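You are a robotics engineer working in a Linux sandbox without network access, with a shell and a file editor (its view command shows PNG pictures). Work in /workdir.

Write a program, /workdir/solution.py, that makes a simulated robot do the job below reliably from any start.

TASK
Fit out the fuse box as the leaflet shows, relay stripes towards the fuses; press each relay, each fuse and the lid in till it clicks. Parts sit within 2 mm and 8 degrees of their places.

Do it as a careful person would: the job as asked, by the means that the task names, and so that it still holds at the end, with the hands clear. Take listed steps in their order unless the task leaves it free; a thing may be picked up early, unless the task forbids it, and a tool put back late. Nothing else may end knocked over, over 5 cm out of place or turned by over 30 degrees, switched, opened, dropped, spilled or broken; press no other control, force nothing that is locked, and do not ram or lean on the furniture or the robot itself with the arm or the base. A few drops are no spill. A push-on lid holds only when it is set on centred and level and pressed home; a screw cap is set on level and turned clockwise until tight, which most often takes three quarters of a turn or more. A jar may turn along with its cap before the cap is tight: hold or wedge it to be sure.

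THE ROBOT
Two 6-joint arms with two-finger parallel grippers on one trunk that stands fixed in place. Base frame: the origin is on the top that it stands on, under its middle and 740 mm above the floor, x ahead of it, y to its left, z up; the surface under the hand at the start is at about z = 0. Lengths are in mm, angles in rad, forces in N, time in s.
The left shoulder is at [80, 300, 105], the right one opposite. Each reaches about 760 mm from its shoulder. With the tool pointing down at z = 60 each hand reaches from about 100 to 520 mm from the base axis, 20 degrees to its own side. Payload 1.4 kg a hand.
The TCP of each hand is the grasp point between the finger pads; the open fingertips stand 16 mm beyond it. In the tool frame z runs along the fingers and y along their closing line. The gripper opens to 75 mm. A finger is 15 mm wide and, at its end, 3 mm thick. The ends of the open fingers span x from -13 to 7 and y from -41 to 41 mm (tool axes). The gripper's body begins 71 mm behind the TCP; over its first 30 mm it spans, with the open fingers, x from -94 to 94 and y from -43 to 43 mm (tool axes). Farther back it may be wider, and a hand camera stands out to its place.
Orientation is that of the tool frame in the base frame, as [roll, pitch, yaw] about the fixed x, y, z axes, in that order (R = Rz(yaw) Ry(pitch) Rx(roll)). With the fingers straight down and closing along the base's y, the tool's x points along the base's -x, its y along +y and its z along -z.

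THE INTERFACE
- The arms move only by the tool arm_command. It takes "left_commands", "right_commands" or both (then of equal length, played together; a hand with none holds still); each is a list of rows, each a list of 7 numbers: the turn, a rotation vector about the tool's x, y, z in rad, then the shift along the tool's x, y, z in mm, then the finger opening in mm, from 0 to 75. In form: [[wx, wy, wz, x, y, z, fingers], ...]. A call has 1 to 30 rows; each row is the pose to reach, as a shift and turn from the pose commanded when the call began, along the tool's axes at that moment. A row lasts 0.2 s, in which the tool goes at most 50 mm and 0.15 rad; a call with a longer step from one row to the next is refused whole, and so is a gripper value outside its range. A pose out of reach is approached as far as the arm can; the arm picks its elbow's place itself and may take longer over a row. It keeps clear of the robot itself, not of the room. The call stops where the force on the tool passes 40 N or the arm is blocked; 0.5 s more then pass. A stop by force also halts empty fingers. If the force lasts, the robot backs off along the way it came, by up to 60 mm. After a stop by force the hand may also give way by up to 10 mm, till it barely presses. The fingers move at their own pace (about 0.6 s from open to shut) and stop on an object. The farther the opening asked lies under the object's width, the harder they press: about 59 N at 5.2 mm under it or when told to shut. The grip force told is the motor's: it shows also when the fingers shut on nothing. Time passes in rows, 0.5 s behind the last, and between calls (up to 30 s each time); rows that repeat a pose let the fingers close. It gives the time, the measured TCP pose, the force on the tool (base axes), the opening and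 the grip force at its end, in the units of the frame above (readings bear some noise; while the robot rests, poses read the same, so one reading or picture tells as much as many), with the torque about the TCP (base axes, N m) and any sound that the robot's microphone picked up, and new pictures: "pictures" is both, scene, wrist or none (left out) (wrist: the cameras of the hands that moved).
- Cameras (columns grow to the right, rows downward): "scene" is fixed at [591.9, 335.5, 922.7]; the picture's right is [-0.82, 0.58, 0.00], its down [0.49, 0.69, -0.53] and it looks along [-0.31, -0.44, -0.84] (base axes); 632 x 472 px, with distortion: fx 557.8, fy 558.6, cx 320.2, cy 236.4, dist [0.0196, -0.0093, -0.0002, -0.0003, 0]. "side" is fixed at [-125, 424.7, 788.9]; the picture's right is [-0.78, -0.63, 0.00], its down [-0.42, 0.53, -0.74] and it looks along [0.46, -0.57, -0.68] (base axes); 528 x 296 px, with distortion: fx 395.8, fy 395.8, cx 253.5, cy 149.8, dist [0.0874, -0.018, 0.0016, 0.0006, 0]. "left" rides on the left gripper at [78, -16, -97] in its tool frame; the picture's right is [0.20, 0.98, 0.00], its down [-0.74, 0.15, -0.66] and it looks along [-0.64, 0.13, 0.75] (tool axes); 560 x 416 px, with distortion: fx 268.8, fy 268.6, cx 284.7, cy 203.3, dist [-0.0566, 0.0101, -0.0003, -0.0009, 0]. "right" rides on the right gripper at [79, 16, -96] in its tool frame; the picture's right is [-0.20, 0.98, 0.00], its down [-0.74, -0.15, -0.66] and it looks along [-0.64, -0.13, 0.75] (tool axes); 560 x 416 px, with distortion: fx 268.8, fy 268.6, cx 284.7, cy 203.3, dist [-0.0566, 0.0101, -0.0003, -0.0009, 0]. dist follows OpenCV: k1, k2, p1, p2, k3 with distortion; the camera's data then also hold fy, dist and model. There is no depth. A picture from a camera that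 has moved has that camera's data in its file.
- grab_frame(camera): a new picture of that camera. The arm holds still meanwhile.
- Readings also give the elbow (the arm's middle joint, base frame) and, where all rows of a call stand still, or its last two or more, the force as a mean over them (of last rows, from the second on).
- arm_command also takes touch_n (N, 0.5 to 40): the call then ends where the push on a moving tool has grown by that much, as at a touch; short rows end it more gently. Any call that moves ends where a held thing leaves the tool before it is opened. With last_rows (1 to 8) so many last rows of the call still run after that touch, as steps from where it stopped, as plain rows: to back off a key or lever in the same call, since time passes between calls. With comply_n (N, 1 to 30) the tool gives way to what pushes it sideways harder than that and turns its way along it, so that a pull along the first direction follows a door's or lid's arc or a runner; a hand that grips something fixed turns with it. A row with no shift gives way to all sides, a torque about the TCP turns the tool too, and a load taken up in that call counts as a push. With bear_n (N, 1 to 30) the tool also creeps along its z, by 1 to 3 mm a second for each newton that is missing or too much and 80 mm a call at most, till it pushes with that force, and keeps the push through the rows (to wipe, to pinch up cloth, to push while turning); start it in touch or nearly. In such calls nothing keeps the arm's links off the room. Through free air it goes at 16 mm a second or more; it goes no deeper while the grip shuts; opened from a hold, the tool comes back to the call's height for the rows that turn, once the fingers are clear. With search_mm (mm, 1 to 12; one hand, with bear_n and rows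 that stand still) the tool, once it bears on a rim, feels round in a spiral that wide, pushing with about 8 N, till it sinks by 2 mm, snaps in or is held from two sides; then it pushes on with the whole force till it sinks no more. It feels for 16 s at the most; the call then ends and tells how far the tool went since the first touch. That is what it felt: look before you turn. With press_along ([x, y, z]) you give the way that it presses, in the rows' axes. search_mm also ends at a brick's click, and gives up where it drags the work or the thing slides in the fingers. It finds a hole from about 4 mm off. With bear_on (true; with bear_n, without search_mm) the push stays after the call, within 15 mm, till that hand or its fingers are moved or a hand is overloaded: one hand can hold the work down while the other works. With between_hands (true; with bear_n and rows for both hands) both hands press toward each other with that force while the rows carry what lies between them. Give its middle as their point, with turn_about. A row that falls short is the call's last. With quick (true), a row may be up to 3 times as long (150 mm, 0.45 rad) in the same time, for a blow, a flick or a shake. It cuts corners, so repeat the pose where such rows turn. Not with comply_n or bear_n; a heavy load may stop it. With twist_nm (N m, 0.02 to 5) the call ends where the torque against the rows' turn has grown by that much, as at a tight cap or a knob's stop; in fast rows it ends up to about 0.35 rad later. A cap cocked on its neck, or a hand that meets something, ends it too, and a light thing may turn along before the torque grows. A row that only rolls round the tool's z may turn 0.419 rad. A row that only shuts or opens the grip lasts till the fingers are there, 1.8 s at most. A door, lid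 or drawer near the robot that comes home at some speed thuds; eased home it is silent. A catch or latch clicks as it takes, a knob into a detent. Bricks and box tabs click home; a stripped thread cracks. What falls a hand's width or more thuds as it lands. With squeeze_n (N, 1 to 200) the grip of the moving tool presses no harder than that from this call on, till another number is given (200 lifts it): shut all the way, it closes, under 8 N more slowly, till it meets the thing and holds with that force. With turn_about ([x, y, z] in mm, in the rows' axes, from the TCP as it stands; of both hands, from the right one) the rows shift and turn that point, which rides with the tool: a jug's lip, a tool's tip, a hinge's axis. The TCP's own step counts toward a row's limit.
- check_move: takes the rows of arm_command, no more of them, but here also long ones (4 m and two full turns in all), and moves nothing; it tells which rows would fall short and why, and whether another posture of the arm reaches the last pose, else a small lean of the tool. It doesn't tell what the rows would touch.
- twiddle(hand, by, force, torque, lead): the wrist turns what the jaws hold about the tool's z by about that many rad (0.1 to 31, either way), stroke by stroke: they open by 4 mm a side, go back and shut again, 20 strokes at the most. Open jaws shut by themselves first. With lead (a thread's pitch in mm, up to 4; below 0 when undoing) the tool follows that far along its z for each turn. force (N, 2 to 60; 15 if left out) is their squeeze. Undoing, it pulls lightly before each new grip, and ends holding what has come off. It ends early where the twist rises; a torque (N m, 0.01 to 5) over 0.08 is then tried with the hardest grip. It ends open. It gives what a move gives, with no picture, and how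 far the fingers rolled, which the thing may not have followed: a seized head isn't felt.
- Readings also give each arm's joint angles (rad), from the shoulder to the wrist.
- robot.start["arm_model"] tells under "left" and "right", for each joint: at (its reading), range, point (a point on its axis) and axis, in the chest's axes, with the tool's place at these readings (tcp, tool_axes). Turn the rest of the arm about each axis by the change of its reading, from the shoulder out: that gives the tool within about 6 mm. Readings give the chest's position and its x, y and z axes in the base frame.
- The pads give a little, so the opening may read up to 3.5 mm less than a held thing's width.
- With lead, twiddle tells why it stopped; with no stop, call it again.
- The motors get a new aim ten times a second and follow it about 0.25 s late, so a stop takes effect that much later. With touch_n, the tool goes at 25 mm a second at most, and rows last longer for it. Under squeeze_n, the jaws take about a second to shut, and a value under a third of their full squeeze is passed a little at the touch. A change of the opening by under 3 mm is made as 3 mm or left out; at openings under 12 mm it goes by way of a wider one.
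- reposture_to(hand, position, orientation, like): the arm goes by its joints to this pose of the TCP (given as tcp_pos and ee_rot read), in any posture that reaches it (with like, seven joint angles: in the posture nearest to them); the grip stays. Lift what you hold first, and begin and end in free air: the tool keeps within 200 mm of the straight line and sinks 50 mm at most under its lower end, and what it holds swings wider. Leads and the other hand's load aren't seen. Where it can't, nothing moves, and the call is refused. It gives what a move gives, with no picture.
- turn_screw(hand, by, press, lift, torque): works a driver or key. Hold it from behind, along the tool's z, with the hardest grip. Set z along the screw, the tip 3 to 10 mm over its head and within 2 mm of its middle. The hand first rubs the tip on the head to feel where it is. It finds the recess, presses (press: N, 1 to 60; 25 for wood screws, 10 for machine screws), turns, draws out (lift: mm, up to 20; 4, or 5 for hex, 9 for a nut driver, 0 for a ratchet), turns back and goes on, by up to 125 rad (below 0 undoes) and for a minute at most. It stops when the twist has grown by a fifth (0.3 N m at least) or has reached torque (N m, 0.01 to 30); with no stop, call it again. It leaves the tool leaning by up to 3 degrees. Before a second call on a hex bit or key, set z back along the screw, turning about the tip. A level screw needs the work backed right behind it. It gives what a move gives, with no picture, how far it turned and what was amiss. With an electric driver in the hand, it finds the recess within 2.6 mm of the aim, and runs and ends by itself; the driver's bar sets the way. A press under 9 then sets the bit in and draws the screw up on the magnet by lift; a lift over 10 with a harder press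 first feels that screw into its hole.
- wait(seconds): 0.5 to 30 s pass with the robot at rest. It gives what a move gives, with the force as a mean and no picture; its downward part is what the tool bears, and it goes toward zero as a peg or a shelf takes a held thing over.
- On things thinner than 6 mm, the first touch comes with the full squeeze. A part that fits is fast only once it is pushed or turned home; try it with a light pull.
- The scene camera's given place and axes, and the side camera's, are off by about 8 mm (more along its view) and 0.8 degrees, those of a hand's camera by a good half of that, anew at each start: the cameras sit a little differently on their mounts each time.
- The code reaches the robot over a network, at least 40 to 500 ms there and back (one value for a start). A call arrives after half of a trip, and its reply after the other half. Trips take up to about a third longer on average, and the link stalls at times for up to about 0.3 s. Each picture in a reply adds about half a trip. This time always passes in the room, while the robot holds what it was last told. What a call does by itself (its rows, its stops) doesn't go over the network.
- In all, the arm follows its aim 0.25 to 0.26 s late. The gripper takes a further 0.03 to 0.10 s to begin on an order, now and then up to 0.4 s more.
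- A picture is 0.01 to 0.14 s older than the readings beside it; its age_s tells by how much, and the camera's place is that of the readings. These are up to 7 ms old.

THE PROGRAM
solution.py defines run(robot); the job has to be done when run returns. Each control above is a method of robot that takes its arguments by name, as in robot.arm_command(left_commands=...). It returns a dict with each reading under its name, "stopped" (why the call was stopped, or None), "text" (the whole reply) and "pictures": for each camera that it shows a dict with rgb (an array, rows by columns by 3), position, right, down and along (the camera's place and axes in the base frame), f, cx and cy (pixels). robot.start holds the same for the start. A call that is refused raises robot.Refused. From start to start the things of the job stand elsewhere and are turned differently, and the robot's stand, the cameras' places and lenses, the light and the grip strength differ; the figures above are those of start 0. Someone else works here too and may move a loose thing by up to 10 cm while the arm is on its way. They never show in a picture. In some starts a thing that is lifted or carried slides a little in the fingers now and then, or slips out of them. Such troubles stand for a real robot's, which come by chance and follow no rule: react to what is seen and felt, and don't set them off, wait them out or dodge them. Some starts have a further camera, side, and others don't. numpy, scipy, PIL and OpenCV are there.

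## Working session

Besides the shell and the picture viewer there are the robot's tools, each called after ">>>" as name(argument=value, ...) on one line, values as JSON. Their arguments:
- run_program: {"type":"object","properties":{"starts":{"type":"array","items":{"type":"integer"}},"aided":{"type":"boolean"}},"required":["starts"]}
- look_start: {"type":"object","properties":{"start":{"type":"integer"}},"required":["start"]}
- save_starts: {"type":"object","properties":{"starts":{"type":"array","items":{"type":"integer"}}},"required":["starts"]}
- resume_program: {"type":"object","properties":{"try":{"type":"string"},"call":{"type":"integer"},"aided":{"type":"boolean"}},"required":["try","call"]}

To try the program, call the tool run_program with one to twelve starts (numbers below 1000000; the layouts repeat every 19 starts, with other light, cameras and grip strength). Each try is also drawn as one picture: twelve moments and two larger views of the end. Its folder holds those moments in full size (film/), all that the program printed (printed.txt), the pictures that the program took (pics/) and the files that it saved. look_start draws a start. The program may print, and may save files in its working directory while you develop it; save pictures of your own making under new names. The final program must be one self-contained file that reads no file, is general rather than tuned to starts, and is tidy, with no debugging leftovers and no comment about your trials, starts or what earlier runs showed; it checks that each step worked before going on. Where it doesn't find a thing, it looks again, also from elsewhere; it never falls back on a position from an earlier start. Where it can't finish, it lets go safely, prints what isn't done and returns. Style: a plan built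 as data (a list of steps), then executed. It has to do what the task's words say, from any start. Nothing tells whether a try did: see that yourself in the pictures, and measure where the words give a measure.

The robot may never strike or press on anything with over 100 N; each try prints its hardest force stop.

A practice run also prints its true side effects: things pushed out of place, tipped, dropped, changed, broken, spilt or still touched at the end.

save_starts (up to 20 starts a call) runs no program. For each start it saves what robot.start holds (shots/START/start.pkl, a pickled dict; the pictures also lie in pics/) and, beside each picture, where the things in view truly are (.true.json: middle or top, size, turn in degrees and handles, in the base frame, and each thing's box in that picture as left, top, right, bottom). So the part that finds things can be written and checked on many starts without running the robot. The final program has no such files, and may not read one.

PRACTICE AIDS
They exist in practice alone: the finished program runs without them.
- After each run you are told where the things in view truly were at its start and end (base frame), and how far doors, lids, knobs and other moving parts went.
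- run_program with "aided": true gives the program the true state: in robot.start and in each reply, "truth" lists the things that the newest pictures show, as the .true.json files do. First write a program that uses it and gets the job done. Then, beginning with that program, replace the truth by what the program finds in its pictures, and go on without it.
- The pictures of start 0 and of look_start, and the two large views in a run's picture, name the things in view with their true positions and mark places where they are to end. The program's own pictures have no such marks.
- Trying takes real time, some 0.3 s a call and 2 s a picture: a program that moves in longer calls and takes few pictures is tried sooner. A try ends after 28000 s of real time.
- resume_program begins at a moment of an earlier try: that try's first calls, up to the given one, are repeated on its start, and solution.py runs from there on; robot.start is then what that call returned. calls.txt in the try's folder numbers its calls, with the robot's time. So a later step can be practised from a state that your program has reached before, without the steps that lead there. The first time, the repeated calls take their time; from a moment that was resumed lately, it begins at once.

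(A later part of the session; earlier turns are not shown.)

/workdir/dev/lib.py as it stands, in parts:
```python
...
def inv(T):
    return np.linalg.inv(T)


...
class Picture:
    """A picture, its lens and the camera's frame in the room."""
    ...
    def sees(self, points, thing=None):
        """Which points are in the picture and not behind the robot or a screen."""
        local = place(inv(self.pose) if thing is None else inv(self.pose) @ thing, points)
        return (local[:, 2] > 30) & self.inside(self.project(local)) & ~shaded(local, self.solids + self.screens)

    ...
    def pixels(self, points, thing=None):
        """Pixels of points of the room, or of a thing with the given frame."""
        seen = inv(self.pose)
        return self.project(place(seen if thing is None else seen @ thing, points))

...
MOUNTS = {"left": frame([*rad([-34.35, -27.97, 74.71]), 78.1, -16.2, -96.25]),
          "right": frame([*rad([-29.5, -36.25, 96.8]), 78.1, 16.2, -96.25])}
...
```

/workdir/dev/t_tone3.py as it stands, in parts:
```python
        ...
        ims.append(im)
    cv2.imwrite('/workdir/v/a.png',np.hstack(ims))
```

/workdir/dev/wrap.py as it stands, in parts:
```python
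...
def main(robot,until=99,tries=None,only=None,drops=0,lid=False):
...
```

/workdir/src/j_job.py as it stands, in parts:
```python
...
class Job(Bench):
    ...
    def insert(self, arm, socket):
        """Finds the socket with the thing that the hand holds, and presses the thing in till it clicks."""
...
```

```bash
cd /workdir; ls runs/042_start144; ls runs/042_start144/pics | tail -40 | tr '\n' ' '; sed -n '85,125p' runs/042_start144/calls.txt | cut -c1-260; cat src/h_plan.py
```

```text
calls.txt
film
film.png
pics
printed.txt
solution.py
095_right.json 095_right.png 098_right.json 098_right.png 100_right.json 100_right.png 105_right.json 105_right.png 111_left.json 111_left.png 115_left.json 115_left.png 122_left.json 122_left.png 124_left.json 124_left.png 131_left.json 131_left.png 134_left.json 134_left.png 141_left.json 141_left.png 143_left.json 143_left.png 150_left.json 150_left.png 152_left.json 152_left.png 159_left.json 159_left.png 162_left.json 162_left.png 168_left.json 168_left.png 171_left.json 171_left.png 177_left.json 177_left.png 180_left.json 180_left.png 85 164.6 s grab_frame
86 181.3 s check_move
87 187.5 s arm_command
88 191.4 s arm_command
89 191.5 s grab_frame
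90 196.8 s arm_command
91 202.8 s arm_command
92 202.9 s grab_frame
93 206.2 s arm_command
94 210.3 s arm_command
95 211.9 s arm_command
96 212.9 s arm_command
97 215.8 s arm_command
98 215.8 s grab_frame
99 222.6 s arm_command
100 222.7 s grab_frame
101 225.9 s arm_command
102 230.1 s arm_command
103 231.7 s arm_command
104 232.6 s arm_command
105 235.2 s arm_command
106 235.3 s grab_frame
107 243.3 s arm_command
108 243.4 s grab_frame
109 246.8 s arm_command
110 251.0 s arm_command
111 252.6 s arm_command
112 253.6 s arm_command
113 256.3 s arm_command
114 256.3 s grab_frame
115 262.5 s arm_command
116 262.5 s grab_frame
117 266.0 s arm_command
118 270.2 s arm_command
119 271.7 s arm_command
120 272.7 s arm_command
121 275.4 s arm_command
122 275.4 s grab_frame
123 282.7 s arm_command
124 282.8 s grab_frame
125 286.3 s arm_command


# ------------------------------------------------------------ choosing grips

# The tool's frame on a thing. A `ready` grip allows a handover; one with a `way` is for pushing that way.
Grip = collections.namedtuple("Grip", "arm frame width opening ready score way", defaults=[None])
HANDY = np.array([260, 80, 0])  # where the left hand takes things best
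NUDGE, STANDOFF = 35.0, 8.0  # how far a part is pushed, and from how far behind it


def pinch(point, yaw, tilt, roll=0.0):
    """Tool frames with the pads at a point. A negative tilt lowers the camera."""
    return shift(*point) @ turn(2, yaw) @ turn(0, roll) @ DOWN @ turn(1, tilt) @ shift(*-PAD)


def lowest(frames, balls):
    return (place(frames, balls[:, :3])[..., 2] - balls[:, 3]).min(-1)


def table_grips(part):
    """Ways to take a resting part: tool frames, the width between the pads, and which allow a handover."""
    T, (thick, wide, tall), pins = part.T, BODY[part.kind], PINS[part.kind]
    if abs(T[2, 2]) > 0.7:
        tilts = [-50, -45, -40, 25, 30, 35]
        holds = [(1, [0, 0, tall / 2], wide)] + [(0, [0, 0, tall / 2], thick)] * (part.kind == "relay")
    else:
        tilts = [-45, -35, -25, -12, 0, 12, 22, 32]
        blades = (-8, 8) if part.kind == "fuse" else (0,)
        holds = [(1, [0, 0, 6], wide)] + [(2, [0, y, (tall - pins) / 2], tall + pins) for y in blades]
    for axis, point, width in holds:
        across = math.atan2(-T[0, axis], T[1, axis])
        yaw, tilt, roll = grid([across, across + math.pi], rad(tilts), rad([-5, 0, 5]))
        frames = pinch(spot(T, point), yaw, tilt, roll)
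        if abs(T[2, 2]) > 0.7:
            yield frames, width, np.zeros(len(frames), bool), abs(roll)
            continue
        headward = frames[:, :3, 0] @ T[:3, 2] > 0
        ready = (axis == 1) & np.where(headward, tilt > rad(-15), tilt < rad(-20))
        chancy = (axis == 2) * (0.28 if part.kind == "fuse" else 0.1)  # a finger may miss the pins
        for height in ([0.5] if part.kind == "fuse" else [6, 12]):
            drop = lowest(frames, finger_pair(width)) - (T[2, 3] - thick / 2 + height)
            yield shift(z=-drop) @ frames, width, ready, abs(roll) + 0.15 * abs(tilt) + 0.005 * height + chancy


def obstacles(rig, part):
    """The blocks that the fingers must keep clear of at a part: not the one that it lies on."""
    return [(T, half) for T, half in rig.blocks((part,)) + ROBOT if T[2, 3] + abs(T[2, :3]) @ half > part.level + 1]


def choose_grips(rig, part, arms):
    """The grips on a resting part that are in reach and clear of other things, the surest first."""
    blocks, found = obstacles(rig, part), []
    for frames, width, ready, awkward in table_grips(part):
        for arm in arms:
            reach = np.minimum(arm.slack(frames), arm.slack(shift(z=50) @ frames))
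            own = np.flatnonzero(reach > 0.04)
            if not len(own):
                continue
            q = arm.joints(frames[own])
            room = rig.room_at(arm, (part,), alone=True, fingers=False, shy=0)(q)
            ease = 8 * np.minimum(reach[own] - 0.3, 0) + 0.1 * np.minimum(body_room(*arm_balls(arm, q, False)) - 35, 0)
            for play in (7, 4.5, 2.5):
                opening = width + 2 * play
                fingers = finger_pair(opening)
                clear = np.minimum(distance(place(frames[own], fingers[:, :3]), fingers[:, 3], blocks), room / 2)
                scores = np.minimum(clear, play) + ease - 10 * awkward[own]
                found += [Grip(arm, inv(part.T) @ frames[k], width, opening, ready[k] and arm is rig.left, score)
                          for k, score, free in zip(own, scores, clear) if free > 1.2]
    return sorted(found, key=lambda grip: -grip.score)


def grip_ease(rig, part, T):
    """How well a part could be taken if it lay at the frame T."""
    T, part.T = part.T, T
    scores = [grip.score for grip in choose_grips(rig, part, rig.arms)]
    away = np.linalg.norm(part.middle - HANDY)
    part.T = T
    return max(scores, default=-4) - 0.02 * away


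def choose_nudges(rig, part):
    """Places from which shut fingers can push a part to where it is easier to take, the best first."""
    if part.sunk:
        return []
    blocks, fingers, found = obstacles(rig, part), finger_pair(0), []
    points, radii, ease = part.balls()[:, :3], part.balls()[:, 3], grip_ease(rig, part, part.T)
    yaw, tilt, roll = grid(rad(np.arange(0, 360, 20)), rad(np.arange(-45, 36, 10)), rad(np.arange(-40, 41, 20)))
    tools = pinch(part.middle, yaw, tilt, roll)
    tools = shift(z=part.level + 1.5 - lowest(tools, fingers)) @ tools
    for angle in rad(np.arange(0, 360, 15)):
        way = np.array([math.cos(angle), math.sin(angle), 0])
        free = distance(points + np.linspace(0, NUDGE, 5)[:, None, None] * way, radii, blocks)
        level = rig.floor(*(part.middle + NUDGE * way)[:2, None])[0]
        if free.min() < min(free[0], 2) - 2 or not level < part.level + 2:
            continue
        gain = grip_ease(rig, part, shift(*NUDGE * way) @ part.T) - ease
        starts = shift(*-way * (((part.middle - points) @ way + radii).max() + STANDOFF)) @ tools
        ends = shift(*way * (NUDGE + STANDOFF)) @ starts
        for arm in rig.arms:
            own = np.flatnonzero(np.min([arm.slack(T) for T in (starts, ends, shift(z=50) @ starts)], 0) > 0.1)
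            if gain < 0.3 or not len(own):
                continue
            q = arm.joints(np.array([starts[own], ends[own]]))
            room = rig.room_at(arm, alone=True, fingers=False, shy=10)(q).min(0)
            clear = np.min([distance(place(T[own], fingers[:, :3]), fingers[:, 3], near)
                            for T, near in ((starts, blocks + part.blocks()), (ends, blocks))] + [room / 2], 0)
            scores = np.minimum(clear, 6) + 0.7 * gain - np.hypot(tilt, roll)[own]
            found += [(scores[k], Grip(arm, inv(part.T) @ starts[own[k]], 0, 0, False, clear[k], way))
                      for k in np.argsort(-scores)[:3] if clear[k] > 2]
    return [grip for _, grip in sorted(found, key=lambda each: -each[0])]


def beds(rig, arm):
    """Tool frames at which an arm can let go of its part, and the ground under the part, the handiest first."""
    part, blocks = arm.load, rig.blocks() + [lost.blocks()[0] for lost in rig.lost]
    x, y = grid(np.arange(110, 480, 22.0), np.arange(-260, 300, 22.0))
    points = np.c_[x, y, 0 * x + 4][:, None]
    free = np.minimum(np.minimum(distance(points, 0, blocks), distance(points, 55, ROBOT)), 75)
    handy = free - 0.06 * np.hypot(x - HANDY[0], y - HANDY[1]) - 0.03 * np.hypot(x - arm.tool[0, 3], y - arm.tool[1, 3])
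    index, yaw, raised, rolled = grid(np.argsort(-handy)[:40], rad(np.arange(0, 360, 30)),
                                      rad([-60, -30, -20, -10, 0, 10, 20, 30, 45, 60]),
                                      rad([0, 180] if part.kind == "fuse" else [0, 90, 180, 270]))
    grounds = planar(x[index], y[index], yaw)
    frames = grounds @ turn(1, raised) @ rests(part.kind)["flat"] @ turn(2, rolled) @ inv(part.T)
    good = (frames[:, 2, 2] < -0.6) & ((abs(frames[:, 2, 1]) < 0.3) | (part.kind == "fuse"))
    frames, grounds, scores = frames[good], grounds[good], (handy[index] / 15 - 5 * abs(raised) - (raised < 0))[good]
    balls = np.vstack([finger_pair(arm.opening + 16), part.balls()])
    frames = shift(z=1 - lowest(frames, balls)) @ frames
    reach = np.minimum(arm.slack(frames), arm.slack(shift(z=50) @ frames))
    again = [rig.left.slack(grounds @ pinch([5, 0, 5], turned, rad(tilt))) for turned, tilt in ((0, 0), (math.pi, -25))]
    scores += 8 * np.minimum(reach, 0.3) + 8 * np.minimum(np.max(again, 0), 0.4)
    scores += 3 * np.minimum(lowest(frames, HAND_BALLS) / 20, 1)
    scores += np.random.default_rng(rig.routes).normal(0, 0.1, len(scores))
    order = [k for k in np.argsort(-scores) if reach[k] > 0.08][:600]
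    frames, grounds, scores = frames[order], grounds[order], scores[order]
    room = rig.room_at(arm, alone=True, fingers=False)(arm.joints(frames))
    clear = np.minimum(room, distance(place(frames, balls[:, :3]), balls[:, 3], blocks))
    order = [k for k in np.argsort(-scores - np.minimum(clear, 25) / 5) if clear[k] > 6]
    return frames[order], grounds[order]


def choose_bed(rig, arm):
    """The first of the beds from which the left hand could take the part to pass it on, else the very first."""
    frames, grounds = beds(rig, arm)
    if not len(frames):
        raise Trouble("no free place to lay a part on")
    for k in np.sort(np.unique(grounds, axis=0, return_index=True)[1])[:60]:
        grips = choose_grips(rig, Thing(arm.load.colour, grounds[k] @ rests(arm.load.kind)["flat"]), [rig.left])
        if sum(grip.ready and grip.score > 4.5 for grip in grips) > 5:
            return frames[k]
    return frames[0]


def pressing_reach(arm, T, grips):
    """For each grip, how far the joints stay from their limits while a thing is pressed home at the frame T."""
    pressed = np.array([arm.pressing(T @ grip, spot(inv(grip), [0, 0, -5]), 25) for grip in grips])
    return np.min([slack(pressed) + 0.05] + [arm.slack(shift(z=z) @ T @ grips) for z in (-8, 35)], 0)


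def head_grip(arm, kind, socket, closing):
    """The tool's frame on a part, closing along the part's x (0) or y (1), that best reaches its socket."""
    yaw, tilt = grid(rad(np.array([90, 270]) - 90 * closing), rad(np.arange(-30, 21, 5)))
    grips = pinch([0, 0, BODY[kind][2] - 9], yaw, tilt)
    room = body_room(*arm_balls(arm, arm.joints(socket @ grips), False))
    ease = np.fmin(pressing_reach(arm, socket, grips), (room + 30) / 150)
    return grips[np.argmax(np.where(ease > 0.03, np.minimum(ease, 0.3) - 0.5 * abs(tilt + rad(14)), ease - 1))]


def choose_meeting(rig, grips):
    """Where a part is best held for passing it on, with these tool frames on it: low, over bare table."""
    random = np.random.default_rng(rig.routes)
    frames = shift(*random.uniform([120, -150, 90], [420, 250, 260], (20000, 3)).T)
    frames[:, :3, :3] = Rotation.from_quat(random.normal(size=(len(frames), 4))).as_matrix()
    rooms, blocks = [rig.room_at(arm, alone=True) for arm in rig.arms], rig.blocks()
    for _ in range(5):
        tools = [(arm, room, frames @ grip @ shift(z=-back))
                 for arm, room, grip in zip(rig.arms, rooms, grips) for back in (0, 55)]
        scores = np.min([arm.slack(T) for arm, _, T in tools], 0)
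        keep = np.argsort(-(np.minimum(scores, 0.35) - frames[:, 2, 3] / 2500))[:120]
        frames, scores = frames[keep], scores[keep]
        for arm, room, T in tools:
            scores = np.minimum(scores, np.nan_to_num(room(arm.joints(T[keep])) / 100, nan=-9))
        bare = distance(frames[:, None, :3, 3] * [1, 1, 0], 0, blocks)
        stretch = np.maximum(np.hypot(frames[:, 0, 3] - 60, abs(frames[:, 1, 3]) + 300) - 480, 0)
        merits = np.minimum(scores, 0.35) - (frames[:, 2, 3] + stretch) / 1500 + np.minimum(bare, 50) / 800
        order = np.argsort(-merits)[:15]
        best, score = frames[order[0]], scores[order[0]]
        nudges = shift(*random.normal(0, 15, (3, 15 * 40)))
        nudges[:, :3, :3] = Rotation.from_rotvec(random.normal(0, 0.1, (len(nudges), 3))).as_matrix()
        frames = np.vstack([best[None], np.repeat(frames[order], 40, 0) @ nudges])
    return best, score


def lid_grip(rig, lid):
    """The right hand's grip on the lid's handle, and the seat, of two, that it reaches best with it."""
    arm = rig.right
    yaw, tilt = grid(rad([90, 270]), rad(np.arange(-30, 31, 5)))
    grips = pinch([0, 0, 0], yaw, tilt)
    grips = shift(z=1.5 - lowest(grips, finger_pair(0))) @ grips
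    seats = SOCKETS["lid"][0] @ turn(2, [0, math.pi])
    taking = np.minimum(arm.slack(lid.T @ grips), arm.slack(shift(z=35) @ lid.T @ grips))
    reach = np.array([np.minimum(taking, pressing_reach(arm, rig.box @ seat, grips)) for seat in seats])
    way, best = np.unravel_index(np.argmax(np.minimum(reach, 0.3) - 0.3 * abs(tilt + rad(10))), reach.shape)
    return Grip(arm, grips[best], BODY["lid"][0], 36, True, 9), seats[way]
```

View /workdir/runs/042_start144/film.png

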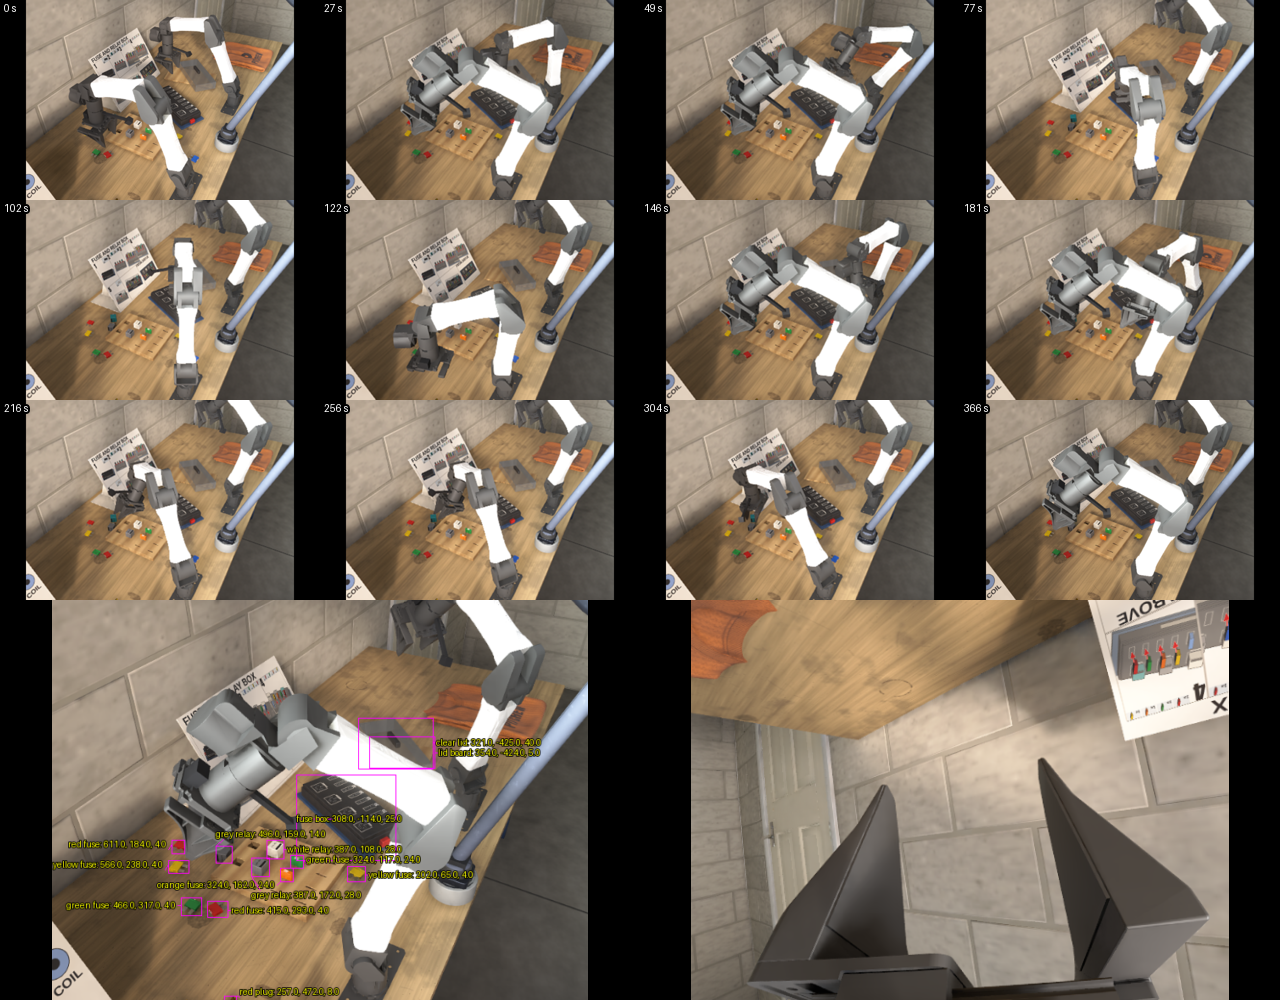

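```bash
cd /workdir; cat > solution.py <<'E'
import sys
sys.path.insert(0,'/workdir/dev')
import wrap
def run(robot):
    box=[t for t in robot.start['truth'] if t['name']=='fuse box'][0]
    wrap.main(robot,tries=2,until=2 if box['centre'][0]<325 else 1)
E
```

```text
(no output)
```

>>> run_program(starts=[144,146], aided=true)

```text
start 144: the program ran to its end; ended at 349 s after 160 calls; force stops 0; side effects: none; picture: runs/043_start144/film.png
truly, at the start (base frame, mm): fuse box middle [308.0, -114.0, 25.0], turned -27.0 degrees; red fuse middle [611.0, 184.0, 4.0], turned 97.0 degrees; yellow fuse middle [202.0, 65.0, 4.0], turned 82.0 degrees; green fuse middle [466.0, 317.0, 4.0], turned 92.0 degrees; blue fuse middle [92.0, 142.0, 4.0], turned -8.0 degrees; yellow fuse middle [566.0, 238.0, 4.0], turned -168.0 degrees; orange fuse middle [324.0, 162.0, 24.0], turned 90.0 degrees; green fuse middle [324.0, 117.0, 24.0], turned 90.0 degrees; red fuse middle [415.0, 293.0, 4.0], turned -111.0 degrees; grey relay middle [387.0, 172.0, 28.0], turned 90.0 degrees; white relay middle [387.0, 108.0, 28.0], turned 90.0 degrees; grey relay middle [496.0, 159.0, 14.0], turned -80.0 degrees; teal relay middle [530.0, 104.0, 14.0], turned -51.0 degrees; clear lid middle [321.0, -425.0, 40.0], turned 135.0 degrees; lid board middle [354.0, -424.0, 5.0], turned -80.0 degrees; fuse and relay board middle [354.0, 140.0, 10.0], turned -90.0 degrees
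truly, at the end (base frame, mm): fuse box middle [308.0, -114.0, 25.0], turned -27.0 degrees; red fuse middle [611.0, 184.0, 4.0], turned 97.0 degrees; yellow fuse middle [202.0, 65.0, 4.0], turned 82.0 degrees; green fuse middle [466.0, 317.0, 4.0], turned 92.0 degrees; blue fuse middle [92.0, 142.0, 4.0], turned -8.0 degrees; yellow fuse middle [566.0, 238.0, 4.0], turned -168.0 degrees; orange fuse middle [324.0, 162.0, 24.0], turned 90.0 degrees; green fuse middle [324.0, 117.0, 24.0], turned 90.0 degrees; red fuse middle [415.0, 293.0, 4.0], turned -111.0 degrees; grey relay middle [239.0, -45.0, 58.0], turned 153.0 degrees; white relay middle [387.0, 108.0, 28.0], turned 90.0 degrees; grey relay middle [496.0, 159.0, 14.0], turned -80.0 degrees; teal relay middle [530.0, 104.0, 14.0], turned -51.0 degrees; clear lid middle [321.0, -425.0, 40.0], turned 135.0 degrees; fuse and relay board middle [354.0, 140.0, 10.0], turned -90.0 degrees; red plug middle [257.0, 472.0, 8.0], turned 0.0 degrees
reached 2 call 160 t 349 cpu 65

start 146: the program ran to its end; ended at 235 s after 90 calls; force stops 0; side effects: none; picture: runs/043_start146/film.png
truly, at the start (base frame, mm): fuse box middle [341.0, -75.0, 25.0], turned -90.0 degrees; red fuse middle [128.0, 5.0, 4.0], turned -54.0 degrees; yellow fuse middle [233.0, -159.0, 4.0], turned 40.0 degrees; green fuse middle [222.0, -85.0, 4.0], turned -40.0 degrees; blue fuse middle [190.0, 105.0, 4.0], turned 126.0 degrees; yellow fuse middle [146.0, 286.0, 4.0], turned -162.0 degrees; orange fuse middle [324.0, 212.0, 24.0], turned 90.0 degrees; green fuse middle [324.0, 167.0, 24.0], turned 90.0 degrees; red fuse middle [412.0, 384.0, 4.0], turned -64.0 degrees; grey relay middle [387.0, 222.0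, 28.0], turned 90.0 degrees; white relay middle [387.0, 158.0, 28.0], turned 90.0 degrees; grey relay middle [500.0, 188.0, 14.0], turned -172.0 degrees; teal relay middle [288.0, 331.0, 14.0], turned 154.0 degrees; clear lid middle [351.0, -390.0, 40.0], turned 13.0 degrees; fuse and relay board middle [354.0, 190.0, 10.0], turned -90.0 degrees; lid board middle [346.0, -413.0, 5.0], turned -74.0 degrees
truly, at the end (base frame, mm): fuse box middle [341.0, -75.0, 25.0], turned -90.0 degrees; red fuse middle [128.0, 5.0, 4.0], turned -54.0 degrees; yellow fuse middle [233.0, -159.0, 4.0], turned 40.0 degrees; green fuse middle [222.0, -85.0, 4.0], turned -40.0 degrees; blue fuse middle [190.0, 105.0, 4.0], turned 126.0 degrees; yellow fuse middle [146.0, 286.0, 4.0], turned -162.0 degrees; orange fuse middle [324.0, 212.0, 24.0], turned 90.0 degrees; green fuse middle [324.0, 167.0, 24.0], turned 90.0 degrees; red fuse middle [412.0, 384.0, 4.0], turned -64.0 degrees; grey relay middle [387.0, 222.0, 28.0], turned 90.0 degrees; white relay middle [387.0, 158.0, 28.0], turned 90.0 degrees; grey relay middle [500.0, 188.0, 14.0], turned -172.0 degrees; teal relay middle [288.0, 331.0, 14.0], turned 154.0 degrees; clear lid middle [351.0, -390.0, 40.0], turned 13.0 degrees; fuse and relay board middle [354.0, 190.0, 10.0], turned -90.0 degrees; red plug middle [257.0, 522.0, 8.0], turned 0.0 degrees
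reached 1 call 90 t 234 cpu 47
```

```bash
cd /workdir; cp dev/lib_042.py solution.py; grep -E "part <|inspect|pick |follow|shut" runs/043_start144/log.txt | cut -c1-170 | head -30; grep -E "part <" runs/043_start146/log.txt | cut -c1-120; cat > /tmp/v.py <<'E'
import sys,json,glob; sys.path.insert(0,'/workdir/dev')
from lib import *
np.set_printoptions(precision=1,suppress=True)
def load(f):
    d=json.load(open(f[:-3]+'json')); d['rgb']=cv2.imread(f)[...,::-1].copy(); return Picture(d)
ims=[]
for n in (111,115,122,124):
    p=load('/workdir/runs/042_start144/pics/%d_left.png'%n); ims.append(cv2.resize(p.rgb,(420,312))); T=p.pose@inv(MOUNTS['left']); print(n,T[:3,3],T[:3,2].round(2).tolist(),T[:3,1].round(2).tolist())
rows=[np.hstack(ims)]
C=np.array([146,286,6.]); L=[]
for f in sorted(glob.glob('/workdir/runs/042_start146/pics/*png')):
    if 'scene' in f or 'side' in f: continue
    p=load(f)
    if p.sees(C[None])[0]:
        w=p.pose[:3,3]-C; L.append((-w[2]**2/np.linalg.norm(w)**3,f,p,w))
L.sort(key=lambda e:e[0]); print(len(L))
for chunk in (L[:40:5],L[40:200:20]):
    ims=[]
    for _,f,p,w in chunk:
        im=cv2.resize(cv2.getRectSubPix(p.rgb,(140,140),tuple(map(float,p.pixels([C])[0]))),(210,210)); cv2.putText(im,f.split('/')[-1][:-4]+' %.0f %.2f'%(np.linalg.norm(w),w[2]/np.linalg.norm(w)),(2,12),0,.42,(255,0,255),1); ims.append(im)
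    ims+=[np.zeros((210,210,3),np.uint8)]*(8-len(ims)); rows.append(np.hstack(ims))
cv2.imwrite('/workdir/v/a.png',np.vstack(rows)[...,::-1])
E
python3 /tmp/v.py
```

```text
 101  212.0  part <blue [ 84.9 142.7   4.3] z[-1.   0.1 -0. ] fit1.00>
 101  212.0  part <red [612.6 178.9   4.3] z[ 0.1 -1.   0. ] fit0.96>
 101  212.0  part <red [417.2 298.7   4.3] z[ 0.4  0.9 -0. ] fit0.88>
 101  212.0  part <white [387.1 108.   33. ] z[-0.  0.  1.] fit0.87>
 101  212.0  part <green [466.2 310.9   4.3] z[ 0. -1.  0.] fit0.83>
 101  212.0  part <green [323.4 116.8  31. ] z[-0.  0.  1.] fit0.77>
 101  212.0  part <yellow [573.6 239.3   4.3] z[1.  0.2 0. ] fit0.74>
 101  212.0  part <teal [526.5 107.7  14. ] z[-0.6  0.8  0. ] fit0.69>
 101  212.0  part <orange [324.8 162.5  31. ] z[ 0. -0.  1.] fit0.66>
 101  212.0  part <grey [389.  172.4  33. ] z[-0.  0.  1.] fit0.59>
 101  212.0  part <grey [496.  162.7  14. ] z[-0.1  1.  -0. ] fit0.59>
 101  212.0  part <yellow [200.4  58.7   4.3] z[-0.1 -1.   0. ] fit0.56>
 101  212.0  part <black [ 318.8 -426.2   64. ] z[0. 0. 1.] fit1.00>
 102  234.9        inspect <grey [389.  172.4  33. ] z[-0.  0.  1.] fit0.59>
 107  247.5      pick <grey [388.9 171.   33. ] z[-0.  0.  1.] fit0.61> <grip left w28 o42 ready0 s6.9>
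 109  253.3        follow moved [-0.   0.  -1.2  2.9 -1.6 -0. ] <grey [387.3 168.1  33. ] z[-0.  0.  1.] fit0.61> true grey relay [387. 172.  28.]
 111  260.8        shut left <grey [387.3 168.1  33. ] z[-0.  0.  1.] fit0.61> [  0.   -0.  -91.1 387.3 168.1  20. ] 28.00
 118  274.9        inspect <grey [289.7 284.7  14. ] z[-0.5  0.9  0. ] fit1.00>
 122  278.8      pick <grey [289.3 279.3  14. ] z[-0.6  0.8 -0. ] fit0.79> <grip left w28 o42 ready1 s6.5>
 125  284.5        follow moved [-0.4  0.   0.  -0.  -0.2 -0.2] <grey [289.3 279.1  14. ] z[-0.6  0.8 -0. ] fit0.79> true grey relay [292. 275.  14.]
 127  292.2        shut left <grey [289.3 279.1  14. ] z[-0.6  0.8 -0. ] fit0.79> [-40.6 -83.2 -40.6 297.3 268.9  14. ] 28.00
 138  310.5      shut right <grey [6.8 0.1 7.8] z[1. 0. 0.] fit1.00> [ 58.6  12.6 -99.3 417.6  -4.8  97.6] 28.00
  89  214.5  part <red [410.2 389.9   4.3] z[-0.4  0.9 -0. ] fit1.00>
  89  214.5  part <green [218.6 -81.6   4.3] z[-0.8  0.6 -0. ] fit0.93>
  89  214.5  part <green [324.5 165.9  31. ] z[-0.  0.  1.] fit0.86>
  89  214.5  part <orange [324.6 212.4  31. ] z[0. 0. 1.] fit0.84>
  89  214.5  part <blue [194.7  99.2   4.3] z[ 0.6 -0.8  0. ] fit0.81>
  89  214.5  part <yellow [ 229.1 -164.     4.3] z[-0.8 -0.6  0. ] fit0.80>
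  89  214.5  part <teal [293.8 329.   14. ] z[ 0.9 -0.5 -0. ] fit0.77>
  89  214.5  part <red [122.6   9.4   4.3] z[-0.6  0.8 -0. ] fit0.76>
  89  214.5  part <white [386.6 156.4  33. ] z[ 0. -0.  1.] fit0.74>
  89  214.5  part <grey [387.8 222.2  33. ] z[-0. -0.  1.] fit0.68>
  89  214.5  part <grey [505.5 187.   14. ] z[ 1.   0.1 -0. ] fit0.65>
  89  214.5  part <black [ 351.2 -391.2   64. ] z[0. 0. 1.] fit1.00>
111 [492.  199.7 120.4] [0.07, -0.48, -0.88] [-0.99, -0.17, 0.01]
115 [495.9 158.2  70.3] [0.06, -0.17, -0.98] [0.99, 0.09, 0.05]
122 [479.5 136.9  87.8] [0.21, 0.45, -0.87] [0.81, -0.57, -0.1]
124 [497.6 161.3  67.1] [0.05, -0.16, -0.98] [1.0, 0.08, 0.04]
179
```

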